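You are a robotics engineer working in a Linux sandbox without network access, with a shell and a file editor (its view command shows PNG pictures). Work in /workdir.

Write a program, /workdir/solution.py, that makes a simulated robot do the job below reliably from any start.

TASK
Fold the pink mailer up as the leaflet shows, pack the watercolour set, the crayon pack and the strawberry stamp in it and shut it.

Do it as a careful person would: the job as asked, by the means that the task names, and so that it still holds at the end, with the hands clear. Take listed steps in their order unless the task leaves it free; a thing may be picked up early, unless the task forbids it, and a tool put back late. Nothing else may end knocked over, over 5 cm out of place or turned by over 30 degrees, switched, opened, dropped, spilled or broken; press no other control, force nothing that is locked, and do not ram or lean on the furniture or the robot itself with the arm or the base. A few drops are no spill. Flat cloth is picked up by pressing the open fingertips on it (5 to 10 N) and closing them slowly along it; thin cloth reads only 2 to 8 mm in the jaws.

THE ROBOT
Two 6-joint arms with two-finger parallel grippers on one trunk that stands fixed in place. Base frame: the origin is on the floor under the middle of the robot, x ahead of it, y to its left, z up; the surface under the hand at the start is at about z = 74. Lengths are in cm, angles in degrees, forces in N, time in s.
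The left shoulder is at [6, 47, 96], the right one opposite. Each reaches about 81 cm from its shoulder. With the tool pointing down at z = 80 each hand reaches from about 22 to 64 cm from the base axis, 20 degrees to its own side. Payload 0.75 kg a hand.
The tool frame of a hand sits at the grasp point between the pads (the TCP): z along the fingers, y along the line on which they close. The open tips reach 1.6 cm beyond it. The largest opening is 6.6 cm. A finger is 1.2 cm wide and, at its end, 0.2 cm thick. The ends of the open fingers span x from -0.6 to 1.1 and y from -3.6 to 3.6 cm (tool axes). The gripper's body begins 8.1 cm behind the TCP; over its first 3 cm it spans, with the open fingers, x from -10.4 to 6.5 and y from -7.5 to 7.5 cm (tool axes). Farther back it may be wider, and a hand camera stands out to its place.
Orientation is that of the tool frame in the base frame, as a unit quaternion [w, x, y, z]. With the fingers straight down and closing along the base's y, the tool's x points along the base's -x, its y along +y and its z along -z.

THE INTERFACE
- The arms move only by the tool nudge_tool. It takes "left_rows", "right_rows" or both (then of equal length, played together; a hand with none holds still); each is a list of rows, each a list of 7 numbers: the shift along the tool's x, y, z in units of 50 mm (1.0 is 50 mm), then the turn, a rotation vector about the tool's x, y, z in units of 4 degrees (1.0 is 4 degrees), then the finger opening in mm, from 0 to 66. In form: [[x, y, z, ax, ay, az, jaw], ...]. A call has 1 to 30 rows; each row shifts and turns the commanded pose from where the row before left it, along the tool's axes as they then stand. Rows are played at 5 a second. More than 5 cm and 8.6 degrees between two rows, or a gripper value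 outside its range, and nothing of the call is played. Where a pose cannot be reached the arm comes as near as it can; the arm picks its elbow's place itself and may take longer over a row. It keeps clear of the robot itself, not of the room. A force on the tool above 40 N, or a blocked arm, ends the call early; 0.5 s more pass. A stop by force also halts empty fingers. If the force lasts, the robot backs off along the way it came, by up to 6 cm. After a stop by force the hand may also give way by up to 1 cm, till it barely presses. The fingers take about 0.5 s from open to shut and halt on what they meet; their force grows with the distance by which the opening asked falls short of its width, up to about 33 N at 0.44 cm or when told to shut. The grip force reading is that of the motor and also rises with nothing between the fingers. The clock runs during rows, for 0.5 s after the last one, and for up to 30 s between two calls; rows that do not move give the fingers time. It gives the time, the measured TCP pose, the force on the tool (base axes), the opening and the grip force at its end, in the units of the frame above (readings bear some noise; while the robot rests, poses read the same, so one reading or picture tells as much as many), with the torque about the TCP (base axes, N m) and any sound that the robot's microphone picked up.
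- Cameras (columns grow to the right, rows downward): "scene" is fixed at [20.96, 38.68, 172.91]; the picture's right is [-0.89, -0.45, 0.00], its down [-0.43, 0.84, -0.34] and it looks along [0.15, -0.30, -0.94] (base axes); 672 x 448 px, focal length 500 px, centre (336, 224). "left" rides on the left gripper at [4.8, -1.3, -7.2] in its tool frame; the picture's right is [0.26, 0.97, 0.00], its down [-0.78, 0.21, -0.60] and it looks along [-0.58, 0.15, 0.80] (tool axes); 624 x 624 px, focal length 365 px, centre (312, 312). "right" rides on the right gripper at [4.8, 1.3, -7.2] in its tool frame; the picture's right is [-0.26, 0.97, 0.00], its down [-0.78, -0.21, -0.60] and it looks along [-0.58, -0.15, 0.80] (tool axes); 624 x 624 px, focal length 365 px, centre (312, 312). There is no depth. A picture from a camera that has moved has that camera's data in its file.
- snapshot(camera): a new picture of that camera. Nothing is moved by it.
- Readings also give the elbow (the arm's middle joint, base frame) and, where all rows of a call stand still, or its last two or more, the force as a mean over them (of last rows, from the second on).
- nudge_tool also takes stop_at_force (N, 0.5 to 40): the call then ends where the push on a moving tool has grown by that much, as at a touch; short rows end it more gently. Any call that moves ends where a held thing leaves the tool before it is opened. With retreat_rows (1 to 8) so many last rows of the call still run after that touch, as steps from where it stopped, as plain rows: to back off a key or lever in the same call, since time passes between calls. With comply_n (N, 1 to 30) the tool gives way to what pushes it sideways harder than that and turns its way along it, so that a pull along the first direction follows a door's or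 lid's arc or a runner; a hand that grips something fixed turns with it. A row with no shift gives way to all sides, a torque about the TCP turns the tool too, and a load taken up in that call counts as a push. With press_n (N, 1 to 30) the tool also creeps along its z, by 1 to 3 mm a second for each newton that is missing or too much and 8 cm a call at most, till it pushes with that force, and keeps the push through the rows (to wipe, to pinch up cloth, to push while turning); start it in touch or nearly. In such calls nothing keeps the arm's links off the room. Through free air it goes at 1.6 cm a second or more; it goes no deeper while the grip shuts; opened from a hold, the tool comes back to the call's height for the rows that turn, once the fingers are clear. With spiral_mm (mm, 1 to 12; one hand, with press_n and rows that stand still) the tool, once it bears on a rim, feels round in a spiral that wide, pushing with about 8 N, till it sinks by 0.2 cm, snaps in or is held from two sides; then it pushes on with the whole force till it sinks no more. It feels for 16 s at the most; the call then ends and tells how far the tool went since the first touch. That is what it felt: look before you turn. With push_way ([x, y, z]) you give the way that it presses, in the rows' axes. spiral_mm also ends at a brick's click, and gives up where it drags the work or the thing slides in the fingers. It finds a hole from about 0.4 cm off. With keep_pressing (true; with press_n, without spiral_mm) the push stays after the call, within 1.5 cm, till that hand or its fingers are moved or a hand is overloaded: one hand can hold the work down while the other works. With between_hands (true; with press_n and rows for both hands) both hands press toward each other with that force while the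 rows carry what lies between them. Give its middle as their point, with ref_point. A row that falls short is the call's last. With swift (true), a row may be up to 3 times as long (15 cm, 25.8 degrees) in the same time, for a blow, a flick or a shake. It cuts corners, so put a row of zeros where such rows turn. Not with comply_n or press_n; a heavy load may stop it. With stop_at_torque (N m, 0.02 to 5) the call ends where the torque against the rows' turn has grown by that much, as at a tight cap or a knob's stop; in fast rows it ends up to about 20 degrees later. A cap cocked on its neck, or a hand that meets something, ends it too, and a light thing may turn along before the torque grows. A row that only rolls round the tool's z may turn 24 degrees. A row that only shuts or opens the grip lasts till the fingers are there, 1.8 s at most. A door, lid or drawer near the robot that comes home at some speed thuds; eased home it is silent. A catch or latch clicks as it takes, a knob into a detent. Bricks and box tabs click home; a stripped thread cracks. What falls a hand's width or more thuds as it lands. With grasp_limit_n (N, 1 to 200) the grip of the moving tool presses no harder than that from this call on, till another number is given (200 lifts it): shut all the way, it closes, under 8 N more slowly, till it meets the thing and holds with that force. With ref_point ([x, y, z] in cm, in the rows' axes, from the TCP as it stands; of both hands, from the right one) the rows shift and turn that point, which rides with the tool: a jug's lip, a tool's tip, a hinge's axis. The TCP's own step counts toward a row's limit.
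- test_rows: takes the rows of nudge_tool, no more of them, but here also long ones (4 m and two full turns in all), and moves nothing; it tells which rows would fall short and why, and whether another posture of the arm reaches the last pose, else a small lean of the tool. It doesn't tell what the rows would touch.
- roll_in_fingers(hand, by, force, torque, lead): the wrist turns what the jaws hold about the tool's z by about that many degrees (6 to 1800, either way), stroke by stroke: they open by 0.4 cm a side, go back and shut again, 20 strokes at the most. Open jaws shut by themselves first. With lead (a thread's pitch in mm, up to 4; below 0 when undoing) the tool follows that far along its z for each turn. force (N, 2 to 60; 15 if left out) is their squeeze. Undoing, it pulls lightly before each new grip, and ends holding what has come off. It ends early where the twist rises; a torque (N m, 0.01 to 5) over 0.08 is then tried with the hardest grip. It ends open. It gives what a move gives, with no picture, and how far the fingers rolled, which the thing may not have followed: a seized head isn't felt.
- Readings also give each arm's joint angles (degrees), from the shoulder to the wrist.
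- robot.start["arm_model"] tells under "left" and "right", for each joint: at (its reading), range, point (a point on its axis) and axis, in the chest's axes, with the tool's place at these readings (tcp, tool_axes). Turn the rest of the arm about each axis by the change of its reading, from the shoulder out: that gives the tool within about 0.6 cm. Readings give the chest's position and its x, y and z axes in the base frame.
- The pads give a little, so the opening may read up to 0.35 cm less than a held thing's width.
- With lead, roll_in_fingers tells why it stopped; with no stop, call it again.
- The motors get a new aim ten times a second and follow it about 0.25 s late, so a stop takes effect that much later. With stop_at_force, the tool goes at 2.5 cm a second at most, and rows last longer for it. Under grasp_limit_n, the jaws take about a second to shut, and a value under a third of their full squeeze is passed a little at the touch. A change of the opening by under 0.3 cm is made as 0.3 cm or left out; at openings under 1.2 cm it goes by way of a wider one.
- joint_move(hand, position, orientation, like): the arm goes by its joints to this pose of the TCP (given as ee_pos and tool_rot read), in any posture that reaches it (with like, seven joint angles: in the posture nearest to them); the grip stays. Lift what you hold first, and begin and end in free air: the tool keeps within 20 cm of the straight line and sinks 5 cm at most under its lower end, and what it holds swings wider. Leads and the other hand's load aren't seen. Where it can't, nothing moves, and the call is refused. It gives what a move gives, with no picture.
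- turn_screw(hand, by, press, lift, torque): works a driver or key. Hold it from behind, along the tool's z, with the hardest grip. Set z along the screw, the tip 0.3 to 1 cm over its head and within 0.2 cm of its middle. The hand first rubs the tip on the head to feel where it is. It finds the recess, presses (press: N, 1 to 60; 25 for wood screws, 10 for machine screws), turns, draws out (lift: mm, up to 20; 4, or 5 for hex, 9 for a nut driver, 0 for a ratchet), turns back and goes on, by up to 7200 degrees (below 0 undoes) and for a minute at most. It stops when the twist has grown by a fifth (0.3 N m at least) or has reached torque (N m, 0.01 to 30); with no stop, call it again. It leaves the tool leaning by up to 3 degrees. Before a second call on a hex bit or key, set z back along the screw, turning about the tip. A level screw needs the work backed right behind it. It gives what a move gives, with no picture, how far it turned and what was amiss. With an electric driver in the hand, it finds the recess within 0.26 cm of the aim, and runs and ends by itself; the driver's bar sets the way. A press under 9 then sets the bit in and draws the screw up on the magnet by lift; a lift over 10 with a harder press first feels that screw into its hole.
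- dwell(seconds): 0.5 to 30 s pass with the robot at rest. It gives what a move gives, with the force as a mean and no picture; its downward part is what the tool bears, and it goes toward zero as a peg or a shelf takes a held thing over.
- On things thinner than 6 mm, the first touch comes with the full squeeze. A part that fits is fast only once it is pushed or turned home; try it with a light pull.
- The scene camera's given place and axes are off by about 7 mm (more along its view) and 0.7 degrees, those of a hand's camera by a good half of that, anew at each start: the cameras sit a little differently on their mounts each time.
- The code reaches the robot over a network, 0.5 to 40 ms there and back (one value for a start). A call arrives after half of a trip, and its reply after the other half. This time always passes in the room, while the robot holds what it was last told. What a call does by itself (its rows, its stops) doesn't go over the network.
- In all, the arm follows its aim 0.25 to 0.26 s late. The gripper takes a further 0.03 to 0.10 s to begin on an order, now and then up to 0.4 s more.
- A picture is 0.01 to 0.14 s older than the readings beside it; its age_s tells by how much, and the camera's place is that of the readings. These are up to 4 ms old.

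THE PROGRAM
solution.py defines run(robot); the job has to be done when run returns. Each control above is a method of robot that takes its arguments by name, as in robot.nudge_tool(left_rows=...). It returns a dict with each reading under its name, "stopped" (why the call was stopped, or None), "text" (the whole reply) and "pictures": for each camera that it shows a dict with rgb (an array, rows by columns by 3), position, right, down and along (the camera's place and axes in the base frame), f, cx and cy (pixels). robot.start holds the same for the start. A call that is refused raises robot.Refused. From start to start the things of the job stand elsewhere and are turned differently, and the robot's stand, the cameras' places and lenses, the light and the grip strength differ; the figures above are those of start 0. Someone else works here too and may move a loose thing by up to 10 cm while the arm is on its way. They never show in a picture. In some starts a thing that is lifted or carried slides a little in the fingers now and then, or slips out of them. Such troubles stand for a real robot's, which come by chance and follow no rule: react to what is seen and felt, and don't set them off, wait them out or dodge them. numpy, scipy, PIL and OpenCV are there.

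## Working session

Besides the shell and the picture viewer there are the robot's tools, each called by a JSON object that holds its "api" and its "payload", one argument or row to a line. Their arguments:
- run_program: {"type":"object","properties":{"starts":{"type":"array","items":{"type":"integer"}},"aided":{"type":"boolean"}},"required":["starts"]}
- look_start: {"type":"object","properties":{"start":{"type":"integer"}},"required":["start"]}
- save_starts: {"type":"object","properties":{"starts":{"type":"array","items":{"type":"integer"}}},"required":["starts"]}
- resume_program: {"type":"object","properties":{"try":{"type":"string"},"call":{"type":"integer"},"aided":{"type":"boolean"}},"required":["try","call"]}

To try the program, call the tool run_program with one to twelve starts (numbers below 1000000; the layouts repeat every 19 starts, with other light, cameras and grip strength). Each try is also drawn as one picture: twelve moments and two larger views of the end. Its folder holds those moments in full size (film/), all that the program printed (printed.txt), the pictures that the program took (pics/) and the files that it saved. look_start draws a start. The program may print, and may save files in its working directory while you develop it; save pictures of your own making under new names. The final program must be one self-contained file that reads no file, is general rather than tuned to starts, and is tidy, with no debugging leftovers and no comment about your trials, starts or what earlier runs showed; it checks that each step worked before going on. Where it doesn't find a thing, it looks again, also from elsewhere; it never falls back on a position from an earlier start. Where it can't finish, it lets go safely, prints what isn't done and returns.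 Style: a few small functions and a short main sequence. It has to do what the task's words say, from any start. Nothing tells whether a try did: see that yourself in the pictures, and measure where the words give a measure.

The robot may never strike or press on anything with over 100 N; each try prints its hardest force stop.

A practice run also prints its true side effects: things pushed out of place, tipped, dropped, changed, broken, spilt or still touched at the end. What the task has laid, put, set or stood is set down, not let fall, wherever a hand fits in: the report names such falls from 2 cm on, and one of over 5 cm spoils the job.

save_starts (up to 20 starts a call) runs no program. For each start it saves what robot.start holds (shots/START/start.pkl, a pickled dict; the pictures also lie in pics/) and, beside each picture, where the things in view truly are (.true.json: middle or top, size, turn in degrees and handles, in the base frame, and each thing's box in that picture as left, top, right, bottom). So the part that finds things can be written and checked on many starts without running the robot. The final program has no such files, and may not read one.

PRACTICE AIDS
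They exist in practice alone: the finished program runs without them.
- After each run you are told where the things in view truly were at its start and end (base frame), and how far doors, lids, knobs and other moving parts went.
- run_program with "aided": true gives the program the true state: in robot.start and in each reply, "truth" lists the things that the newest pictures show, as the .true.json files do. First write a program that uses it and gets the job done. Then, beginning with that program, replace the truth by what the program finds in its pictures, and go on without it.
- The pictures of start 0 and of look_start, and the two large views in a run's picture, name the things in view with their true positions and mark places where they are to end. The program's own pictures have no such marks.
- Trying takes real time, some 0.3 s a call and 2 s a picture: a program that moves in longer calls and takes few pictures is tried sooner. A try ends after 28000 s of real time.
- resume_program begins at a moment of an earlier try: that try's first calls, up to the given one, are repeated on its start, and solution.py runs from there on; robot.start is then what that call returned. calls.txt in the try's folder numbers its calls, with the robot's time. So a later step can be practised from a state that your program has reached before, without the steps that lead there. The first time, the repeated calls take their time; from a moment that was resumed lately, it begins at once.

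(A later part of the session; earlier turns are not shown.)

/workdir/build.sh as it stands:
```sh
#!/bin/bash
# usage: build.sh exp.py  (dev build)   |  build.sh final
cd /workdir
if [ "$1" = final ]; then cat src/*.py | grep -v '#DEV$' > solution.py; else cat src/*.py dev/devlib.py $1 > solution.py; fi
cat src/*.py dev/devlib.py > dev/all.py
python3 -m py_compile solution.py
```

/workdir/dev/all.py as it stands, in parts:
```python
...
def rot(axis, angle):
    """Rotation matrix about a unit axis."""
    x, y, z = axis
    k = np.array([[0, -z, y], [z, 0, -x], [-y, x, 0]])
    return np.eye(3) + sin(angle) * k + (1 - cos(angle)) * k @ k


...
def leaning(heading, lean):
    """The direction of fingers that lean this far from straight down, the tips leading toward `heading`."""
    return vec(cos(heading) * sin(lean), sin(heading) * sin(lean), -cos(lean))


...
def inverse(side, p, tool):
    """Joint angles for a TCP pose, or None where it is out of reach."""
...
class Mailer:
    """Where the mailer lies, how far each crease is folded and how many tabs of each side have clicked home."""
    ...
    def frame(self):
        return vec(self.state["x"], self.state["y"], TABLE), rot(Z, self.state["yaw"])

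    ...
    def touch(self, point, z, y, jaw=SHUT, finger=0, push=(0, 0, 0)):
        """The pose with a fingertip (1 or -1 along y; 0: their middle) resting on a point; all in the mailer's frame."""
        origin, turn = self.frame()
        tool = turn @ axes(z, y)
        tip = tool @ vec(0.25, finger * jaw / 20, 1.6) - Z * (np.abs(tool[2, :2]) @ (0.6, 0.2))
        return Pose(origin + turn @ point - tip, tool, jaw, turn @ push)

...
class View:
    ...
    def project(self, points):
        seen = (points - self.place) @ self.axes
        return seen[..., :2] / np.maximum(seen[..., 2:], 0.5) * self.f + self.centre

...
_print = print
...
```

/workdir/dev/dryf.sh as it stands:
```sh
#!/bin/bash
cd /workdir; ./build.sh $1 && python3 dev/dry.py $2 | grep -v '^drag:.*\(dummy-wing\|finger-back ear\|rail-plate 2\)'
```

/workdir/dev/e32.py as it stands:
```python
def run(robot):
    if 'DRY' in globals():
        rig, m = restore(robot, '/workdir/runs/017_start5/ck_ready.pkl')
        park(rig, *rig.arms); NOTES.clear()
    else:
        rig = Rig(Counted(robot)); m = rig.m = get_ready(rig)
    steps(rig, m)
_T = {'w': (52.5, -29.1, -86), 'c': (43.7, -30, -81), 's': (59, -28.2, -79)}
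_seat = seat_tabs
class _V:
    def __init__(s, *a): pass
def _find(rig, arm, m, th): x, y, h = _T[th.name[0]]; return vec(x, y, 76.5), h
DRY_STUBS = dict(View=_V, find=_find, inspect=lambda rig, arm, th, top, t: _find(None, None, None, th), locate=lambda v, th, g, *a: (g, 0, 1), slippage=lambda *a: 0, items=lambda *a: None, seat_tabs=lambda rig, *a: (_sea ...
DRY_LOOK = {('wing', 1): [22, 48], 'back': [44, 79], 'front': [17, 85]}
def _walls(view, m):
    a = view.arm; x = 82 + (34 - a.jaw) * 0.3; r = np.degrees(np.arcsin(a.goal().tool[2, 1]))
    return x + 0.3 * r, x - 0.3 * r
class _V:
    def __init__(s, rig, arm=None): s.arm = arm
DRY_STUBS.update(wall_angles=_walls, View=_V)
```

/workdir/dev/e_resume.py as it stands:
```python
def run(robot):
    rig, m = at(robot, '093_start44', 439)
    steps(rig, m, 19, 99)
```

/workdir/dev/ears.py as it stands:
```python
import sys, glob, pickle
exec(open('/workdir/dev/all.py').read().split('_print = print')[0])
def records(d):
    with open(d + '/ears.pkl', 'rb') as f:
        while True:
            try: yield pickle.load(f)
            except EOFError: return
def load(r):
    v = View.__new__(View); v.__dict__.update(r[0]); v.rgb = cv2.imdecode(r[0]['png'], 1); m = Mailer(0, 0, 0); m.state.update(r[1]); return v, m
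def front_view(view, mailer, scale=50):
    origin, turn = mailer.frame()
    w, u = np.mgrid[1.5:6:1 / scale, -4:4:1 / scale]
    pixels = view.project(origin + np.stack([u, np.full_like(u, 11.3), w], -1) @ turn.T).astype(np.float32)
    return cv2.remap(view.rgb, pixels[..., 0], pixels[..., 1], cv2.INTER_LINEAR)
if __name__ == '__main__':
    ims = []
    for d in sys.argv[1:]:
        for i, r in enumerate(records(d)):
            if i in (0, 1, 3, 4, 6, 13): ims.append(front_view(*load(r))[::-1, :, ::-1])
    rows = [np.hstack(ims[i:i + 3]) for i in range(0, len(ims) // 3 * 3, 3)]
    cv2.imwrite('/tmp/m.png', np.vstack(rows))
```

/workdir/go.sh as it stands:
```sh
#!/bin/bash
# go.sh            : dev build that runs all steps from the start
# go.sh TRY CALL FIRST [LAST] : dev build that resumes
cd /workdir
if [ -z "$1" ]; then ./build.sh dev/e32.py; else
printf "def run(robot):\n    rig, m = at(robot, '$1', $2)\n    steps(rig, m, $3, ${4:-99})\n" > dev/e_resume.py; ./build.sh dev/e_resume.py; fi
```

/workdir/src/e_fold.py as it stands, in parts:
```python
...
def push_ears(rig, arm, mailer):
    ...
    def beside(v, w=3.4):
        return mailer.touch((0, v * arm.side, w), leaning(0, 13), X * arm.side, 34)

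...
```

```bash
cd /workdir; for s in 59 64 65 66 70 71 73 75; do echo "## $s"; sed -n '/== 9/,/== 10/p' runs/109_start$s/log.txt | grep -E 'walls|^\[seated|Start' | sed -E 's/ +edge [0-9]+//g; s/third//' | cut -c1-130 | tail -n 4; done
```

```text
## 59
 0.43 0.35    0.08  walls 87.8/88.5 true 87.7/90.6 jaw 14 w 1.15 roll -2 dz 0.3
 0.46 0.44    0.08  walls 88.5/91.2 true 88.1/91.1 jaw 14 w 1.08 roll -2 dz 0.3
 0.47 0.44    0.08  walls 88.5/88.5 true 88.8/88.9 jaw 17 w 1.27 roll 3 dz 0.2
[seated] #239 x=35.0 y=11.3 yaw=-5 front=90 back=89 lid=6 Lfe=83 Lbe=80 Rfe=90 Rbe=90 Ro=90 Rt=85 Ri=95
## 64
 0.53 0.46    0.14  walls 85.2/83.2 true 86.0/84.2 jaw 18 w 1.64 roll 1 dz 0.4
 0.48 0.47    0.07  walls 87.5/86.8 true 87.1/87.7 jaw 13 w 1.09 roll -1 dz 0.5
 0.51 0.39    0.07  walls 87.8/87.0 true 87.4/87.7 jaw 13 w 1.07 roll -1 dz 0.5
[seated] #246 x=35.1 y=11.8 yaw=-5 front=88 back=89 lid=6 Lfe=85 Lbe=78 Rfe=90 Rbe=90 Ro=90 Rt=84 Ri=97
## 65
 0.55 0.5    0.07  walls 85.8/84.2 true 85.4/84.8 jaw 22 w 2.03 roll 3 dz 0.4
 0.51 0.49    0.07  walls 87.5/88.0 true 87.2/88.3 jaw 17 w 1.4 roll 1 dz 0.3
 0.5 0.41    0.07  walls 87.5/88.0 true 87.3/88.9 jaw 17 w 1.36 roll 1 dz 0.3
[seated] #256 x=35.9 y=11.2 yaw=-6 front=88 back=90 lid=5 Lfe=83 Lbe=79 Rfe=90 Rbe=90 Ro=90 Rt=84 Ri=96
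## 66
 0.52 0.38    0.08  walls 86.5/90.0 true 86.5/89.4 jaw 13 w 1.09 roll 2 dz 0.5
 0.53 0.35    0.08  walls 89.2/86.8 true 88.9/87.7 jaw 13 w 1.09 roll 8 dz 0.4
 0.52 0.34    0.08  walls 89.0/87.0 true 89.2/87.7 jaw 13 w 1.09 roll 8 dz 0.4
[seated] #238 x=35.4 y=11.4 yaw=-6 front=90 back=89 lid=6 Lfe=82 Lbe=82 Lw=-3 Rfe=90 Rbe=90 Ro=90 Rt=84 Ri=96
## 70
 0.48 0.42    0.07  walls 90.0/86.5 true 90.0/88.3 jaw 22 w 1.93 roll 9 dz 0.3
 0.49 0.4    0.07  walls 87.8/87.8 true 88.3/88.9 jaw 22 w 1.88 roll 6 dz 0.3
 0.49 0.48    0.07  walls 87.5/89.5 true 88.3/89.4 jaw 22 w 1.9 roll 6 dz 0.3
[seated] #249 x=35.7 y=11.7 yaw=-4 front=89 back=90 lid=4 Lfe=80 Lbe=79 Lw=-4 Rfe=90 Rbe=90 Ro=90 Rt=83 Ri=98
## 71
 0.51 0.44    0.08  walls 83.8/84.2 true 84.8/86.5 jaw 19 w 1.71 roll 3 dz 0.4
 0.49 0.42    0.08  walls 86.2/87.8 true 87.2/89.4 jaw 13 w 1.09 roll 4 dz 0.4
 0.49 0.48    0.08  walls 87.0/89.8 true 87.3/90.0 jaw 13 w 1.06 roll 4 dz 0.4
[seated] #236 x=35.7 y=11.5 yaw=-6 front=88 back=91 lid=10 Lfe=83 Lbe=82 Rfe=90 Rbe=90 Ro=90 Rt=84 Ri=96
## 73
 0.55 0.48    0.08  walls 86.0/86.0 true 86.6/86.6 jaw 13 w 1.4 roll 1 dz 0.9
 0.58 0.56    0.07  walls 86.5/86.0 true 86.3/86.6 jaw 13 w 1.4 roll 1 dz 0.9
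 0.58 0.57    0.07  walls 86.2/86.5 true 86.2/86.6 jaw 13 w 1.4 roll 0 dz 1.1
[seated] #251 x=35.0 y=11.8 yaw=-5 front=87 back=88 lid=6 Lfe=87 Lbe=81 Lw=-3 Rfe=90 Rbe=90 Ro=90 Rt=82 Ri=98
## 75
 0.51 0.41    0.34  walls 84.2/85.0 true 83.6/85.4 jaw 18 w 1.64 roll 4 dz 0.4
 0.52 0.37    0.07  walls 86.2/86.0 true 86.0/87.7 jaw 13 w 1.13 roll 5 dz 0.4
 0.53 0.47    0.07  walls 86.5/87.8 true 86.0/87.7 jaw 13 w 1.12 roll 5 dz 0.4
[seated] #255 x=36.3 y=11.4 yaw=-4 front=88 back=89 lid=8 Lfe=78 Lbe=78 Lw=5 Rfe=90 Rbe=90 Ro=90 Rt=83 Ri=98
```

```bash
cd /workdir; for s in 60 63 67 71 72 75 59 64; do echo "## $s"; sed -n '/== 10/,/== 13/p' runs/109_start$s/log.txt | grep -E '^==|^\[|Start|MOVED' | sed -E 's/ +edge [0-9]+//g' | cut -c1-140 | head -n $([ $s = 59 -o $s = 64 ] && echo 10 || echo 13) | grep -v '^== 10'; done
```

```text
## 60
[look] #288 t=763 x=41.5 y=0.5 yaw=16 lid=10 Lfe=93(!79) Lbe=93(!73) Lw=7(!1) e=0.93
[look] #297 t=791 x=41.7 y=0.4 yaw=15 lid=10 Lfe=93(!79) Lbe=92(!73) Li=24 e=0.97
== 11 lift_flap from call 297
[ears] #301 x=44.0 y=0.7 yaw=5 lid=7 Lfe=84 Lw=32 Li=18
MOVED [43.5  1.   9.2] [41.7  0.4 15.2]
[look] #310 t=830 x=44.2(!43.6) y=0.6 yaw=11(!7) lid=10 Lfe=93(!84) Lbe=93(!73) Lw=27 Lo=-2 Li=23 e=0.63
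[look] #314 t=833 x=42.2 y=0.4 yaw=15 lid=7 Lfe=93(!84) Lbe=91(!73) Lw=34 Li=19 e=0.91
[ears] #318 x=43.8 y=0.2 yaw=8 lid=9 Lfe=84 Lw=40 Li=18
[look] #327 t=872 x=43.0 y=-0.1(!0.4) yaw=12 lid=8 Lfe=93(!84) Lbe=91(!75) Lw=44 Lo=8 Li=19 e=0.87
[ears] #331 x=43.0 y=0.4 yaw=12 lid=7 Lfe=84 Lbe=82 Lw=64 Lo=6 Li=24
[look] #340 t=911 x=42.7 y=-0.1(!0.4) yaw=12 lid=6 Lfe=93(!85) Lbe=91(!82) Lw=67 Lo=34 Li=23 e=0.92
== 12 roll_side from call 340
## 63
[look] #293 t=766 x=41.7 y=0.6 yaw=15 lid=12 Lfe=92(!83) Lbe=85 e=0.99
[look] #302 t=794 x=42.2 y=0.2 yaw=15 lid=13 Lfe=92(!83) Lbe=85 Li=23 e=0.96
== 11 lift_flap from call 302
[ears] #306 x=43.8 y=0.5 yaw=7 Lfe=83 Lw=48 Lt=5 Li=15
[look] #315 t=833 x=42.8 y=0.2 yaw=12 lid=10 Lfe=92(!85) Lbe=85 Lw=34 Lo=36 Li=23 e=0.95
== 12 roll_side from call 315
Starting over: stopped in row 21 (left hand): the force on the tool passed its limit at 40 N (the readings are from after the stop); the com
[trouble] #322 x=44.0 y=-0.8 yaw=11 lid=10 Lfe=90 Lbe=90 Lw=87 Lo=90 Lt=5
MOVED [57.8 18.   0.1] [42.8  0.2 12.1]
[look] #327 t=858 x=55.7(!48.4) y=20.8(!34.0) yaw=-2(!63) lid=8 Lfe=89 Lbe=86 Lw=16(!51) Lo=1(!56) Lt=0(!7) Li=9 e=0.72 TILT 50
MOVED [63.6 17.8 33. ] [42.   0.5 15. ]
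[look] #337 t=880 x=63.9 y=19.3(!28.1) yaw=39(!90) lid=-2(!14) Lfe=89(!84) Lbe=65(!81) Lw=2(!53) Lo=18(!30) Lt=0(!55) Li=30(!5) e=0.58
## 67
[look] #290 t=769 x=41.7 y=0.9 yaw=16 lid=14 Lfe=90(!83) Lbe=87(!81) e=0.97
[look] #299 t=798 x=41.8 y=0.7 yaw=16 lid=14 Lfe=90(!83) Lbe=91(!81) Li=25 e=0.97
== 11 lift_flap from call 299
[ears] #303 x=43.9 y=0.3 yaw=5 Lfe=83 Lw=48 Li=21
MOVED [44.9  0.6 15.5] [41.8  0.7 15.5]
[look] #312 t=837 x=43.5(!43.0) y=0.5 yaw=10 lid=10 Lfe=90(!84) Lbe=91(!83) Lw=39 Lo=35 Li=21 e=0.96
== 12 roll_side from call 312
[look] #316 t=841 x=42.5 y=0.4 yaw=14 lid=10 Lfe=90(!84) Lbe=91(!83) Lw=49 Lo=36 Li=16 e=0.98
Starting over: stopped in row 22 (left hand): the force on the tool passed its limit at 40 N (the readings are from after the stop); the com
[trouble] #323 x=43.1 y=-1.1 yaw=13 lid=8 Lfe=90 Lbe=90 Lw=87 Lo=90 Li=5
MOVED [54.6 19.2  2.1] [42.5  0.4 14.1]
[look] #328 t=866 x=53.5(!47.7) y=21.5(!32.3) yaw=-4(!55) lid=-0(!11) Lfe=90 Lbe=91 Lw=25(!48) Lo=30(!51) Li=27(!12) e=0.61 TILT 57
## 71
[look] #255 t=712 x=41.7 y=1.0 yaw=16 lid=15 Lfe=92(!82) Lbe=88 e=0.98
[look] #264 t=741 x=42.0 y=0.7 yaw=16 lid=15 Lfe=92(!82) Lbe=89 Li=19 e=0.91
== 11 lift_flap from call 264
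[ears] #268 x=43.3 y=0.4 yaw=9 Lfe=82 Lw=41 Li=17
MOVED [44.4  0.4 15.6] [42.   0.7 15.6]
[look] #277 t=780 x=43.1 y=0.5 yaw=12 lid=10 Lfe=92(!85) Lbe=89 Lw=33 Lo=36 Li=21 e=0.87
== 12 roll_side from call 277
Starting over: stopped in row 22 (left hand): the force on the tool passed its limit at 40 N (the readings are from after the stop); the com
[trouble] #284 x=43.9 y=-1.0 yaw=10 lid=9 Lfe=90 Lbe=90 Lw=87 Lo=90 Li=6
MOVED [ 20.5 -10.3  72. ] [43.1  0.5 12. ]
[look] #289 t=804 x=18.0(!48.4) y=-7.9(!33.2) yaw=78(!58) lid=34(!10) Lfe=92(!86) Lbe=89 Lw=33(!50) Lo=36(!52) Li=24(!14) Ro=90(!80) e=0.00 
Starting over: the right hand can't reach [ 30.7 -11.5  80.1]
## 72
[look] #295 t=766 x=41.9(!41.4) y=0.4 yaw=15 lid=11 Lfe=97(!85) Lbe=89(!82) e=0.99
[look] #304 t=794 x=42.0(!41.5) y=0.3 yaw=15 lid=11 Lfe=97(!84) Lbe=89 Li=20 e=0.90
== 11 lift_flap from call 304
[ears] #308 x=43.0 y=0.3 yaw=8 Lfe=85 Lw=48 Li=18
[look] #317 t=833 x=42.9(!42.4) y=0.2 yaw=12 lid=7 Lfe=97(!86) Lbe=86 Lw=41 Lo=40 Li=13 e=0.87
== 12 roll_side from call 317
Starting over: stopped in row 21 (left hand): the force on the tool passed its limit at 40 N (the readings are from after the stop); the com
[trouble] #324 x=43.4 y=-1.0 yaw=10 lid=8 Lfe=90 Lbe=90 Lw=87 Lo=90 Li=5
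MOVED [ 49.1  22.7 -48.2] [42.9  0.2 11.8]
[look] #329 t=858 x=51.6(!49.1) y=25.1(!33.5) yaw=-43(!63) lid=-5(!9) Lfe=97(!87) Lbe=61(!86) Lw=12(!49) Lo=22(!53) Li=35(!13) e=0.54 TILT 5
MOVED [48.1 22.9 75. ] [42.   0.5 15. ]
[look] #340 t=882 x=47.0 y=25.0(!34.3) yaw=80(!111) lid=-27(!8) Lfe=73(!84) Lbe=37(!82) Lw=1(!50) Lo=23(!35) Lt=0(!38) Li=43(!17) e=0.81 TIL
## 75
[look] #274 t=749 x=41.2 y=0.9 yaw=15 lid=9 Lfe=88(!78) Lbe=83(!78) Lw=20 e=0.93
[look] #283 t=777 x=41.5 y=0.6 yaw=15 lid=9 Lfe=88(!78) Lbe=83 Lw=22 Li=18 e=0.95
== 11 lift_flap from call 283
Starting over: stopped in row 5 (left hand): the force on the tool passed its limit at 40 N (the readings are from after the stop); the comm
[trouble] #289 x=44.0 y=0.2 yaw=5 lid=21 Lfe=79 Lbe=78 Lw=63 Lt=4 Rw=-5
MOVED [45.4 -0.4  9.4] [41.5  0.6 15.4]
[look] #294 t=794 x=45.1 y=-0.2 yaw=9 lid=12 Lfe=88(!79) Lbe=88(!78) Lw=27(!21) Lo=3 Li=11 e=0.84
[look] #301 t=809 x=42.7 y=0.3 yaw=14 lid=12 Lfe=88(!79) Lbe=88 Lw=20 Li=9 e=0.88
Starting over: stopped in row 10 (left hand): the force on the tool passed its limit at 40 N (the readings are from after the stop); the com
[trouble] #307 x=46.1 y=-0.5 yaw=1 lid=20 Lfe=96 Lbe=78 Lw=90 Lt=4
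MOVED [47.3 -1.7  2.3] [42.7  0.3 14.3]
[look] #312 t=827 x=46.5 y=-1.4 yaw=-1 lid=12 Lfe=88(!82) Lbe=89 Lw=52 Lo=2 Li=11 e=0.86
## 59
[look] #258 t=715 x=41.7 y=0.6 yaw=15 lid=8 Lfe=87 Lbe=81 e=0.99
[look] #267 t=743 x=41.9 y=0.4 yaw=15 lid=8 Lfe=87 Lbe=81 Li=20 e=0.99
== 11 lift_flap from call 267
[ears] #271 x=41.4 y=0.4 yaw=15 lid=6 Lfe=84 Lbe=82 Li=17
[look] #280 t=782 x=41.9(!41.4) y=0.2 yaw=15 lid=7 Lfe=87 Lbe=81 Lo=38 Li=20 e=0.98
== 12 roll_side from call 280
[low] #286 x=41.4 y=0.4 yaw=15 lid=6 Lfe=90 Lbe=90 Lo=90 Lt=100 Li=52
[squeezed] #288 x=41.3 y=0.4 yaw=15 lid=6 Lfe=90 Lbe=90 Lo=90 Lt=72 Li=102
[seated] #290 x=41.3 y=0.5 yaw=15 lid=6 Lfe=90 Lbe=90 Lo=90 Lt=71 Li=104
## 64
[look] #265 t=730 x=41.6 y=0.8 yaw=16 lid=7 Lfe=89(!84) Lbe=86(!77) e=0.96
[look] #274 t=758 x=41.8 y=0.6 yaw=15 lid=7 Lfe=89(!84) Lbe=86 Li=22 e=0.89
== 11 lift_flap from call 274
[ears] #278 x=41.5 y=0.6 yaw=16 lid=6 Lfe=84 Lbe=80 Li=19
[look] #287 t=797 x=41.8 y=0.5 yaw=15 lid=5 Lfe=89 Lbe=87 Lo=37 Li=19 e=0.98
== 12 roll_side from call 287
[low] #293 x=41.5 y=0.6 yaw=15 lid=7 Lfe=90 Lbe=90 Lo=90 Lt=100 Li=51
[squeezed] #295 x=41.6 y=0.5 yaw=16 lid=7 Lfe=90 Lbe=90 Lo=90 Lt=71 Li=110
[seated] #297 x=41.5 y=0.6 yaw=16 lid=6 Lfe=90 Lbe=90 Lo=90 Lt=86 Li=94
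```

```bash
cd /workdir; grep -l push_ears runs/*/solution.py | head -3; for d in $(ls -d runs/0[789]*_start* runs/10*_start* ); do [ -f $d/log.txt ] || continue; a=$(sed -n '/== 9/,/== 10/p' $d/log.txt | grep -E '^\[seated' | tail -1 | grep -oE '(lid|Lfe|Lbe|Lw)=[-0-9]+' | tr '\n' ' '); b=$(sed -n '/== 10/,/== 11/p' $d/log.txt | grep -E '^\[look' | tail -1 | grep -oE '(lid|Lfe|Lbe|Lw)=[-0-9(!)]+' | tr '\n' ' '); c=$(grep -m1 '^\[ears' $d/log.txt | grep -oE '(yaw|lid|Lfe|Lbe|Lw)=[-0-9]+' | tr '\n' ' '); z=$(sed -n '/== 8/,/== 9/p' $d/log.txt | grep -E '^\[look' | tail -1 | grep -oE '(front|back|lid)=[-0-9(!)]+' | tr '\n' ' '); [ -n "$b" ] && echo "${d#runs/} $z| $a| $b| $c"; done | tail -50 | sed 's/_start/ /'
```

```text
runs/084_start18/solution.py
runs/085_start0/solution.py
runs/085_start12/solution.py
078 13 front=74 back=70 | lid=5 Lfe=67 Lbe=67 | lid=8 Lfe=91(!66) Lbe=88(!67) | 
078 3 front=75 back=72 lid=4 | lid=7 Lfe=76 Lbe=75 | lid=7 Lfe=87(!75) Lbe=85(!75) | 
078 6 front=73 back=71 lid=3 | lid=8 Lfe=71 Lbe=70 | lid=8 Lfe=83(!69) Lbe=83(!68) | 
078 8 front=75 back=72 | lid=6 Lfe=74 Lbe=72 | Lfe=84(!73) Lbe=84(!71) | 
084 18 | lid=6 Lbe=86 | Lfe=86 Lbe=81 | yaw=15 lid=7 Lfe=87 Lbe=81 
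085 0 front=76 back=72 | lid=5 Lfe=92 Lbe=86 Lw=-3 | Lfe=84 Lbe=78 | yaw=15 lid=5 Lfe=88 Lbe=80 Lw=-3 
085 12 front=75 back=71 | lid=4 Lfe=90 Lbe=87 | Lfe=88 Lbe=86 | yaw=16 lid=5 Lfe=87 Lbe=81 
085 8 front=76 back=70 | lid=6 Lfe=85 Lbe=85 | Lfe=85 Lbe=86 | yaw=15 lid=5 Lfe=86 Lbe=82 
085 9 front=76 back=72 | lid=5 Lfe=84 Lbe=84 | Lfe=90(!81) Lbe=90(!82) | yaw=15 lid=5 Lfe=86 Lbe=82 
086 1 front=76 back=74 | lid=4 Lfe=82 Lbe=78 | Lfe=90(!81) Lbe=88(!77) | yaw=16 lid=4 Lfe=85 Lbe=79 
086 12 front=74 back=71 | lid=5 Lfe=85 Lbe=82 Lw=-3 | lid=7 Lfe=82 Lbe=85 | yaw=16 lid=5 Lfe=87 Lbe=80 Lw=-3 
086 13 front=74 back=71 | lid=4 Lfe=81 Lbe=80 | Lfe=103(!79) Lbe=91(!78) | yaw=16 lid=4 Lfe=86 Lbe=82 
086 15 front=75 back=71 | lid=6 Lfe=88 Lbe=84 Lw=-3 | lid=5 Lfe=87 Lbe=86 | yaw=15 lid=7 Lfe=89 Lbe=81 Lw=-3 
086 16 front=74 back=72 | lid=5 Lfe=87 Lbe=82 Lw=-3 | Lfe=91(!84) Lbe=89 | yaw=16 lid=5 Lfe=89 Lbe=81 Lw=-3 
086 17 front=76 back=72 | lid=6 Lfe=84 Lbe=84 | Lfe=86(!81) Lbe=85 | yaw=15 lid=6 Lfe=86 Lbe=82 
086 3 front=75 back=71 lid=6 | lid=9 Lfe=85 Lbe=83 | lid=10 Lfe=88(!82) Lbe=84 | yaw=16 lid=9 Lfe=87 Lbe=82 
086 5 front=75 back=72 | lid=5 Lfe=80 Lbe=78 Lw=-3 | Lfe=84(!79) Lbe=79 | yaw=16 lid=5 Lfe=86 Lbe=82 Lw=-3 
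086 6 front=73 back=70 | lid=6 Lfe=84 Lbe=81 | lid=6 Lfe=84 Lbe=88 | yaw=15 lid=7 Lfe=88 Lbe=82 
090 19 front=76 back=72 | lid=5 Lfe=88 Lbe=81 | Lfe=87 Lbe=86(!80) | yaw=16 lid=5 Lfe=90 Lbe=81 
090 21 front=78 back=71 | lid=5 Lfe=86 Lbe=82 Lw=-3 | Lfe=96(!83) Lbe=88 | yaw=15 lid=4 Lfe=88 Lbe=81 Lw=-3 
090 22 front=79 back=68 lid=7 | lid=7 Lfe=83 Lbe=82 Lw=-3 | lid=8 Lfe=91(!82) Lbe=93(!81) | yaw=16 lid=7 Lfe=86 Lbe=82 Lw=-3 
090 23 front=76 back=73 | lid=6 Lfe=81 Lbe=80 | lid=9 Lfe=90(!80) Lbe=87(!79) | yaw=16 lid=6 Lfe=86 Lbe=82 
090 24 front=76 back=71 lid=6 | lid=9 Lfe=85 Lbe=82 | lid=9 Lfe=82 Lbe=85 | yaw=16 lid=9 Lfe=87 Lbe=81 
090 26 front=76 back=71 | lid=5 Lfe=83 Lbe=79 | Lfe=92 Lbe=86 | yaw=15 lid=5 Lfe=89 Lbe=80 
090 28 front=76 back=71 | lid=5 Lfe=84 Lbe=80 Lw=-3 | Lfe=88(!82) Lbe=86(!79) | yaw=15 lid=5 Lfe=88 Lbe=80 Lw=-3 
090 29 front=72 back=70 lid=5 | lid=6 Lfe=86 Lbe=87 Lw=3 | lid=6 Lfe=94(!81) Lbe=93(!83) | yaw=15 lid=7 Lfe=87 Lbe=84 Lw=3 
090 32 front=76 back=73 | lid=4 Lfe=86 Lbe=79 | Lfe=87 Lbe=85(!79) | yaw=16 lid=4 Lfe=88 Lbe=80 
090 33 front=78 back=68 lid=8 | lid=10 Lfe=86 Lbe=84 | lid=10 Lfe=88 Lbe=87 | yaw=15 lid=10 Lfe=88 Lbe=83 
090 35 front=77 back=72 | lid=5 Lfe=90 Lbe=86 | Lfe=88 Lbe=88 | 
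093 38 front=76 back=72 | lid=7 Lfe=92 Lbe=84 Lw=-3 | lid=7 Lfe=90 Lbe=83 | yaw=15 lid=7 Lfe=86 Lbe=82 Lw=-3 
093 39 front=77 back=73 | lid=4 Lfe=84 Lbe=80 | lid=6 Lfe=89(!82) Lbe=82 | yaw=16 lid=4 Lfe=82 Lbe=81 
093 42 front=79 back=69 | lid=3 Lfe=85 Lbe=83 Lw=5 | Lfe=93(!82) Lbe=92(!82) | yaw=16 lid=4 Lfe=82 Lbe=82 Lw=5 
093 43 front=77 back=69 | lid=5 Lfe=85 Lbe=83 Lw=-3 | Lfe=96(!81) Lbe=90(!80) | yaw=16 lid=5 Lfe=81 Lbe=80 Lw=-3 
093 44 front=76 back=70 lid=5 | lid=8 Lfe=80 Lbe=76 | lid=7 Lfe=84 Lbe=83 | yaw=15 lid=8 Lfe=83 Lbe=80 
093 46 front=77 back=72 | lid=5 Lfe=85 Lbe=83 | lid=7 Lfe=90(!82) Lbe=91(!81) | yaw=15 lid=5 Lfe=82 Lbe=82 
093 49 front=77 back=71 | lid=5 Lfe=85 Lbe=82 | Lfe=93(!83) Lbe=88 | yaw=15 lid=6 Lfe=83 Lbe=82 
093 50 front=76 back=71 | lid=5 Lfe=81 Lbe=84 | lid=7 Lfe=87(!79) Lbe=88 | yaw=16 lid=5 Lfe=80 Lbe=83 
093 55 front=77 back=71 | lid=4 Lfe=88 Lbe=85 Lw=-3 | Lfe=90(!84) Lbe=81 | yaw=16 lid=3 Lfe=84 Lbe=82 Lw=-3 
109 59 front=77 back=73 | lid=6 Lfe=83 Lbe=80 | lid=8 Lfe=87 Lbe=81 | yaw=15 lid=6 Lfe=84 Lbe=82 
109 60 front=79 back=70 | lid=7 Lfe=79 Lbe=74 | lid=10 Lfe=93(!79) Lbe=92(!73) | yaw=5 lid=7 Lfe=84 Lw=32 
109 63 front=78 back=69 lid=9 | lid=12 Lfe=85 Lbe=82 | lid=13 Lfe=92(!83) Lbe=85 | yaw=7 Lfe=83 Lw=48 
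109 64 front=76 back=70 | lid=6 Lfe=85 Lbe=78 | lid=7 Lfe=89(!84) Lbe=86 | yaw=16 lid=6 Lfe=84 Lbe=80 
109 65 front=77 back=70 | lid=5 Lfe=83 Lbe=79 | lid=7 Lfe=95(!82) Lbe=85(!78) | yaw=15 lid=6 Lfe=83 Lbe=81 
109 66 front=76 back=72 | lid=6 Lfe=82 Lbe=82 Lw=-3 | lid=6 Lfe=100(!82) Lbe=88(!80) | yaw=14 lid=5 Lfe=82 Lbe=81 Lw=-3 
109 67 front=74 back=71 lid=7 | lid=10 Lfe=86 Lbe=82 | lid=14 Lfe=90(!83) Lbe=91(!81) | yaw=5 Lfe=83 Lw=48 
109 70 front=76 back=72 | lid=4 Lfe=80 Lbe=79 Lw=-4 | Lfe=86(!78) Lbe=82 | yaw=16 lid=4 Lfe=82 Lbe=82 Lw=-4 
109 71 front=77 back=70 lid=8 | lid=10 Lfe=83 Lbe=82 | lid=15 Lfe=92(!82) Lbe=89 | yaw=9 Lfe=82 Lw=41 
109 72 front=77 back=69 lid=8 | lid=8 Lfe=88 Lbe=83 | lid=11 Lfe=97(!84) Lbe=89 | yaw=8 Lfe=85 Lw=48 
109 73 front=75 back=71 | lid=6 Lfe=87 Lbe=81 Lw=-3 | lid=7 Lfe=88 Lbe=86 | yaw=16 lid=6 Lfe=84 Lbe=80 Lw=-3 
109 75 front=77 back=71 lid=4 | lid=8 Lfe=78 Lbe=78 Lw=5 | lid=9 Lfe=88(!78) Lbe=83 Lw=22 | yaw=13 lid=9 Lfe=83 Lbe=81 Lw=60 
```

```bash
cd /workdir; for d in runs/078_start{13,3,6,8}; do echo "## $d"; sed -n '/== 11/,/== 13/p' $d/log.txt | grep -E '^==|^\[|Start|MOVED|SOUND' | cut -c1-130 | head -9; done; cat dev/clear.py | head -60
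```

```text
## runs/078_start13
== 11 lift_flap from call 259
[look] #268 t=764 x=41.2 y=0.5 yaw=15 lid=6 Lfe=91(!66) Lbe=87(!67) Lo=2 Li=32 e=0.95
[look] #277 t=793 x=41.2 y=0.5 yaw=15 lid=6 Lfe=91(!66) Lbe=87(!67) Lo=2 Li=33 e=0.98
[look] #286 t=821 x=41.1 y=0.5 yaw=15 lid=6 Lfe=91(!66) Lbe=86(!67) Lo=2 Li=32 e=0.96
[look] #295 t=850 x=41.0 y=0.5 yaw=15 lid=6 Lfe=91(!66) Lbe=86(!67) Lo=3 Li=31 e=0.95
[failed] #296 x=41.3 y=0.9 yaw=16 lid=5 Lfe=66 Lbe=67
## runs/078_start3
== 11 lift_flap from call 277
[look] #286 t=787 x=41.7 y=0.5 yaw=15 lid=6 Lfe=87(!76) Lbe=85(!76) Lo=3 Li=25 e=0.99
[look] #295 t=815 x=41.7 y=0.6 yaw=15 lid=7 Lfe=87(!76) Lbe=85(!76) Lo=4 Li=25 e=0.99
[look] #304 t=842 x=41.7 y=0.6 yaw=15 lid=7 Lfe=87(!76) Lbe=85(!76) Lo=5 Li=25 e=0.99
[look] #313 t=870 x=41.8 y=0.6 yaw=15 lid=7 Lfe=87(!76) Lbe=84(!76) Lo=5 Li=24 e=0.97
[failed] #314 x=41.9 y=0.9 yaw=16 lid=7 Lfe=76 Lbe=76
## runs/078_start6
== 11 lift_flap from call 262
[look] #271 t=763 x=41.5 y=0.5 yaw=15 lid=8 Lfe=83(!70) Lbe=83(!69) Lo=1 Li=29 e=0.99
[look] #280 t=792 x=41.6 y=0.5 yaw=15 lid=8 Lfe=83(!70) Lbe=83 Lo=2 Li=30 e=0.99
[look] #289 t=820 x=41.6 y=0.5 yaw=15 lid=8 Lfe=83(!70) Lbe=83 Lo=2 Li=29 e=0.99
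[look] #298 t=849 x=41.5 y=0.5 yaw=15 lid=8 Lfe=83(!70) Lbe=83 Lo=2 Li=29 e=0.99
[failed] #299 x=41.7 y=0.5 yaw=15 lid=8 Lfe=70
## runs/078_start8
== 11 lift_flap from call 274
[look] #283 t=791 x=41.2 y=0.6 yaw=15 Lfe=84(!73) Lbe=83(!71) Lo=5 Li=20 e=0.98
[look] #292 t=819 x=41.4 y=0.6 yaw=15 Lfe=84(!73) Lbe=83(!71) Lo=3 Li=23 e=0.96
[look] #301 t=848 x=41.4 y=0.6 yaw=15 Lfe=84(!73) Lbe=83(!71) Lo=3 Li=25 e=0.95
[look] #310 t=877 x=41.2 y=0.7 yaw=15 Lfe=84(!73) Lbe=84(!71) Lo=3 Li=24 e=0.96
[failed] #311 x=41.6 y=0.4 yaw=15 lid=6 Lfe=73 Lbe=71
"""hand model and clearances (dev only); exec'd into the solution's globals"""
def _box(x, y, z, s=1.0):
    g = np.stack(np.meshgrid(*[np.linspace(a, b, max(2, int((b - a) / s) + 1)) for a, b in (x, y, z)], indexing='ij'), -1)
    k = np.ones(g.shape[:3], bool); k[1:-1, 1:-1, 1:-1] = False
    return g[k]
_BODY = {'rail': _box((-2.3, 2.3), (-7.5, 7.5), (-11.1, -8.1)), 'cam': _box((2, 6.5), (-3, 3), (-11, -6.8)), 'dummy': _box((-10.4, -2), (-2.6, 2.6), (-13, -8.1)), 'wrist': _box((-3, 3), (-3, 3), (-23, -11), 1.5)}
def hand_points(arm, q, jaw):
    p, T = forward(arm.side, q + arm.offset); parts = dict(_BODY)
    t = np.linspace(0.35, 1, 8)
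    parts['finger'] = np.array([(0.25 + a * (0.6 + 1.1 * k), s * (jaw / 20 + b * (0.2 + 2.2 * k)), 1.6 - 9.7 * k) for k in t for a in (-1, 1) for b in (0, 1) for s in (-1, 1)])
    if globals().get('TIPS'): parts['tip'] = np.array([(0.25 + a * (0.6 + 1.1 * k), s * (jaw / 20 + b * (0.2 + 2.2 * k)), 1.6 - 9.7 * k) for k in np.linspace(0, 0.4, 6) for a in (-1, 1) for b in (0, 1) for s in (-1, 1)])
    out = {k: p + v @ T.T for k, v in parts.items()}
    w = p - T[:, 2] * WRIST_TO_TCP; qq = q + arm.offset
    e = vec(6, 47 * arm.side, 96) + rot(Z, -arm.side * qq[0]) @ rot(Y, qq[1] + ELBOW_BEND) @ Z * UPPER_ARM
    out['forearm'] = np.array([w + (e - w) * k + d * 3 for k in np.linspace(0, 0.7, 12) for d in np.vstack([np.eye(3), -np.eye(3)])])
    return out
def _poly_dist(P, outline):
    a, b = outline, np.roll(outline, -1, 0); d = b - a
    t = np.clip(((P[:, None, :2] - a[:, :2]) * d[:, :2]).sum(-1) / (d[:, :2] ** 2).sum(-1), 0, 1)
    dist = np.linalg.norm(P[:, None, :2] - a[:, :2] - t[..., None] * d[:, :2], axis=-1).min(1)
    cross = ((a[:, 1] > P[:, None, 1]) != (b[:, 1] > P[:, None, 1])) & (P[:, None, 0] < a[:, 0] + (P[:, None, 1] - a[:, 1]) * d[:, 0] / (d[:, 1] + 1e-12))
    return np.hypot(np.where(cross.sum(1) % 2, 0, dist), P[:, 2] - 0.15)
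def clearances(rig, m, arm, q, jaw, others):
    out = {}; H = hand_points(arm, q, jaw); pl = m.placements()
    for part, P in H.items():
        if part != 'finger': out[part, 'table'] = P[:, 2].min() - TABLE
        out[part, 'plate'] = np.hypot(np.maximum(P[:, 0] - 17.8, 0), np.maximum(np.maximum(P[:, 2] - 86.5, 80 - P[:, 2]), 0)).min()
        for name, (_, _, _, o) in PANELS.items():
            T, s = pl[name]
            if abs(T[2, 2]) > 0.999 and abs((s + T @ o[0])[2] - TABLE) < 0.5: continue
            out[part, name] = _poly_dist((P - s) @ T, o).min()
        if others is not None: out[part, 'other hand'] = np.linalg.norm(P[::3, None] - others[::3], axis=-1).min()
    return out
```

```bash
cd /workdir; cat > dev/e44.py <<'E'
exec(open('/workdir/dev/e32.py').read())
_bring = bring
def bring(rig, m, goal):
    if m.state['back'] > 60: m.state['lid'] = LID; m.state['wing', 1] = max(m.state['wing', 1], WING) if m.state['wing', 1] > 60 else WING
    _bring(rig, m, goal)
LID, WING = 13, 5
E
sed -i 's/leaning(0, 13), X \* arm.side, 34)/leaning(0, 30), X * arm.side, 34)/' src/e_fold.py; dev/dryf.sh dev/e44.py | grep -E 'dry|^(9|10|11|12|13|14|15) ' | grep -E 'dry|lid|wing|tuck|push_ears' | cut -c1-200
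```

```text
dry ok; least margin (8, '2 slide:863', 'left', 6, array([  13.,   27.,  141.,   91.,   41., -163.]))
9 hold_ears:792/back_off:683 l rail-front 1.0; rail-lid 0.6; rail-tuck 0.5; rail-wing L 0.6
9 roll_side:1101/hold_ears:792 SWEEP l finger-wing L 2.1; tip-wing L 2.2
9 roll_side:1101/hold_ears:792 l rail-wing L 1.1
9 bear_down:818/back_off:683 r cam-wing R 1.2
9 roll_side:1115/bear_down:818 r rail-wing R 0.3
9 roll_side:1116/back_off:683 r rail-wing R 0.5
10 carry:838/back_off:683 l rail-wing L 1.1
10 carry:839/grip_wall:830 r cam-lid 0.0; cam-tuck 0.1; cam-wing R 0.0
10 carry:840 r cam-lid 0.2; cam-wing R 0.2
10 carry:842 r cam-lid 0.2; cam-wing R 0.2
10 kink_flap:1024/pry:910 r cam-lid 0.2; cam-wing R 0.2
11 lift_flap:1037/push_ears:1009 SWEEP l dummy-tuck 2.6
11 lift_flap:1037/push_ears:1010 l dummy-other hand 1.9; finger-front ear L 0.0
11 lift_flap:1039 SWEEP l dummy-wing L 2.7
12 roll_side:1110/roll_over:1084 l finger-inner L 0.2; cam-wing L 0.0; cam-lid 0.6
12 roll_side:1110/roll_over:1088 l cam-lid 0.0; cam-wing L 0.0; cam-tuck 0.9; finger-front ear L 0.1
12 roll_over:1091/seat_tabs:1053 l cam-lid 0.7; cam-wing L 0.4; finger-front ear L 0.0; finger-inner L 0.0; cam-inner L 1.2
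12 roll_over:1091/seat_tabs:1058 l cam-lid 0.7; cam-wing L 0.4; finger-front ear L 0.2; finger-inner L 0.0; cam-inner L 0.9
12 roll_over:1091/seat_tabs:1061 l cam-lid 0.9; cam-wing L 0.6; cam-inner L 0.9; finger-front ear L 0.1; finger-inner L 0.0
12 roll_side:1110/roll_over:1092 l cam-lid 0.3; cam-wing L 0.0; finger-front ear L 0.2; finger-inner L 0.1
12 roll_side:1115/bear_down:818 l rail-wing L 0.1
12 roll_side:1116/back_off:683 l rail-wing L 0.1
13 pack:1317/carry:840 r cam-lid 0.2; cam-wing R 0.2
13 pack:1317/carry:842 r rail-lid 0.0; rail-wing R 0.0; cam-wing R 0.0; wrist-lid 0.1; wrist-tuck 0.2; wrist-wing R 0.0; finger-wing R 0.0; cam-lid 0.0
13 pack:1318/back_off:683 r cam-lid 0.0; cam-wing R 0.0; cam-tuck 0.1
13 pack:1322/put:1290 r cam-tuck 0.4; cam-lid 0.1
13 pack:1322/put:1295 r cam-lid 0.0; cam-tuck 0.1; wrist-tuck 1.0
13 pack:1322/put:1298 r cam-lid 0.0; wrist-tuck 1.0; cam-tuck 0.0
13 pack:1324/packed:1305 SWEEP r cam-lid 1.2; cam-tuck 0.7
14 pack:1322/put:1290 r cam-tuck 0.2; cam-lid 0.1
14 pack:1322/put:1295 r cam-lid 0.0; cam-tuck 0.1; wrist-tuck 1.0; dummy-plate 1.9
14 pack:1322/put:1298 r cam-lid 0.0; dummy-plate 2.6; wrist-tuck 1.0; cam-tuck 0.0
14 pack:1324/packed:1305 SWEEP r cam-lid 1.1; cam-tuck 0.7
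15 pack:1322/put:1290 SWEEP r dummy-wing R 2.4
15 pack:1322/put:1290 r rail-tuck 0.1; rail-lid 0.1; rail-wing L 0.0
15 pack:1322/put:1295 r rail-lid 0.0; rail-tuck 0.2; rail-wing L 0.1; rail-plate 1.5; dummy-plate 2.6
15 pack:1322/put:1298 r rail-plate 2.0; rail-lid 0.0; rail-wing L 0.9; finger-front 0.4; rail-tuck 0.0
15 pack:1324/packed:1305 SWEEP r rail-lid 0.5; rail-tuck 0.0; rail-wing L 1.3; finger-lid 2.3; finger-tuck 2.1; tip-front 2.6; cam-tuck 0.9; cam-lid 1.7
```

```bash
cd /workdir; grep -h '== 9\|== 10\|== 11' runs/109_start{60,63,67,71,72}/log.txt | paste - - -; cat > /tmp/t.py <<'E'
import sys; sys.path.insert(0,'/workdir/dev')
from all import *
from all import _print
m=Mailer(35,11.5,-6)
for hd, ln in ((-93,72),(-100,72),(-105,72),(-86,72),(-93,66)):
  p=m.touch((0.05, 8.6 - 6 / 25, 5.2), leaning(hd, ln), X, 34, 0, -6 * Z)
  _print(hd, ln, [inverse(1,p.p,p.tool@rot(Z,r)).round().tolist() for r in (-15,0,15)])
E
./go.sh; python3 /tmp/t.py; grep -h offsets runs/109_start{60,67}/log.txt
```

```text
== 9 roll_side from call 213	== 10 kink_flap from call 279	== 11 lift_flap from call 297
== 9 roll_side from call 213	== 10 kink_flap from call 284	== 11 lift_flap from call 302
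== 9 roll_side from call 213	== 10 kink_flap from call 281	== 11 lift_flap from call 299
== 9 roll_side from call 213	== 10 kink_flap from call 246	== 11 lift_flap from call 264
== 9 roll_side from call 213	== 10 kink_flap from call 286	== 11 lift_flap from call 304
-93 72 [[12.0, 40.0, 120.0, 87.0, 72.0, -144.0], [12.0, 40.0, 120.0, 87.0, 72.0, -159.0], [12.0, 40.0, 120.0, 87.0, 72.0, -174.0]]
-100 72 [[12.0, 42.0, 115.0, 79.0, 75.0, -138.0], [12.0, 42.0, 115.0, 79.0, 75.0, -153.0], [12.0, 42.0, 115.0, 79.0, 75.0, -168.0]]
-105 72 [[12.0, 44.0, 110.0, 74.0, 78.0, -134.0], [12.0, 44.0, 110.0, 74.0, 78.0, -149.0], [12.0, 44.0, 110.0, 74.0, 78.0, -164.0]]
-86 72 [[12.0, 39.0, 126.0, 95.0, 70.0, -150.0], [12.0, 39.0, 126.0, 95.0, 70.0, -165.0], [12.0, 39.0, 126.0, 95.0, 70.0, 180.0]]
-93 66 [[13.0, 37.0, 121.0, 84.0, 66.0, -140.0], [13.0, 37.0, 121.0, 84.0, 66.0, -155.0], [13.0, 37.0, 121.0, 84.0, 66.0, -170.0]]
 offsets [-0.8 -0.1 -0.1  3.8 -0.4  2.1] [-1.2  0.2  0.2  1.   1.9 -2.5]
 offsets [-1.1  0.5 -1.   2.   1.5 -0.1] [ 1.1  0.6 -0.6 -2.  -1.3 -1.6]
```

```bash
cd /workdir; cat dev/ears2.py; sed -n '/== 9/,/== 10/p' runs/109_start60/log.txt | grep walls | head -4 | cut -c1-80
```

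```text
exec(open('/workdir/dev/ears.py').read().split("if __name__")[0])
def wall_angles(view, mailer):
    """How far front and back wall are folded, told by the ends of the left ears as the hand that holds them sees them."""
    origin, turn = mailer.frame()
    w, u = np.mgrid[2.6:5.1:0.05, -3.5:3.5:0.02]
    grey, leans = cv2.GaussianBlur(view.rgb.sum(2, dtype=np.float32), (0, 0), 1), np.arange(-24, 24.1, 0.25)
    edges = []
    for lean in leans:
        points = np.stack([u + (w - 4) * sin(lean) / cos(lean), np.full_like(u, 11.3), w], -1)
        rows = sample(grey, view.project(origin + points @ turn.T))
        edges.append(np.sqrt(np.abs(np.diff(rows)) / (rows[:, 1:] + 30) * (rows[:, 1:] * rows[:, :-1] > 0)).mean(0))
    edges, found = np.array(edges), []
    for _ in range(2):
        row, column = np.unravel_index(edges.argmax(), edges.shape)
        found.append((column, leans[row], edges.max()))
        edges[:, max(column - 38, 0):column + 38] = 0
    (c0, front, s0), (c1, back, s1) = sorted(found)
    return 90 + front, 90 - back, (c1 - c0) * 0.02, s0, s1, edges.max()
E = []
for d in sys.argv[1:]:
    e = []
    for r in records(d):
        t = time.time(); a = wall_angles(*load(r)); st = r[2]
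        e.append((a[0] - st['front'], a[1] - st['back'], *a[2:]))
    e = np.array(e); print(d, len(e), 'front', e[:, 0].round(1), '\n  back', e[:, 1].round(1), '\n  gap', e[:, 2].min(), e[:, 2].max(), 'score', e[:, 3:5].min(), 'third', e[:, 5].max(), round(time.time() - t, 2))
   edge 228 0.63   edge 136 0.52   third 0.15  walls 78.0/84.2 true 78.1/84.1 ja
   edge 227 0.65   edge 144 0.55   third 0.18  walls 82.0/84.5 true 82.2/84.3 ja
   edge 141 0.54   edge 227 0.5   third 0.38  walls 82.5/83.5 true 82.5/83.6 jaw
   edge 147 0.54   edge 187 0.41   third 0.26  walls 84.8/94.2 true 84.8/85.4 ja
```

```bash
cd /workdir; cat dev/ears.py | head -30; cat > /tmp/t.py <<'E'
exec(open('/workdir/dev/ears.py').read().split("if __name__")[0])
ims=[]
for d,i in (('109_start60',2),('109_start60',3),('109_start67',2),('109_start75',2),('109_start63',5),('109_start67',6)):
    r=list(records('/workdir/runs/'+d))[i]; v,m=load(r)
    origin, turn = m.frame(); w,u=np.mgrid[7.5:0.5:-0.02,-3.5:3.5:0.02]
    px=v.project(origin+np.stack([u,np.full_like(u,11.3),w],-1)@turn.T).astype(np.float32)
    ims.append(cv2.remap(v.rgb,px[...,0],px[...,1],cv2.INTER_LINEAR))
cv2.imwrite('/tmp/e.png',np.vstack([np.hstack(ims[:3]),np.hstack(ims[3:])])[...,::-1])
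E
python3 /tmp/t.py
```

```text
import sys, glob, pickle
exec(open('/workdir/dev/all.py').read().split('_print = print')[0])
def records(d):
    with open(d + '/ears.pkl', 'rb') as f:
        while True:
            try: yield pickle.load(f)
            except EOFError: return
def load(r):
    v = View.__new__(View); v.__dict__.update(r[0]); v.rgb = cv2.imdecode(r[0]['png'], 1); m = Mailer(0, 0, 0); m.state.update(r[1]); return v, m
def front_view(view, mailer, scale=50):
    origin, turn = mailer.frame()
    w, u = np.mgrid[1.5:6:1 / scale, -4:4:1 / scale]
    pixels = view.project(origin + np.stack([u, np.full_like(u, 11.3), w], -1) @ turn.T).astype(np.float32)
    return cv2.remap(view.rgb, pixels[..., 0], pixels[..., 1], cv2.INTER_LINEAR)
if __name__ == '__main__':
    ims = []
    for d in sys.argv[1:]:
        for i, r in enumerate(records(d)):
            if i in (0, 1, 3, 4, 6, 13): ims.append(front_view(*load(r))[::-1, :, ::-1])
    rows = [np.hstack(ims[i:i + 3]) for i in range(0, len(ims) // 3 * 3, 3)]
    cv2.imwrite('/tmp/m.png', np.vstack(rows))
```

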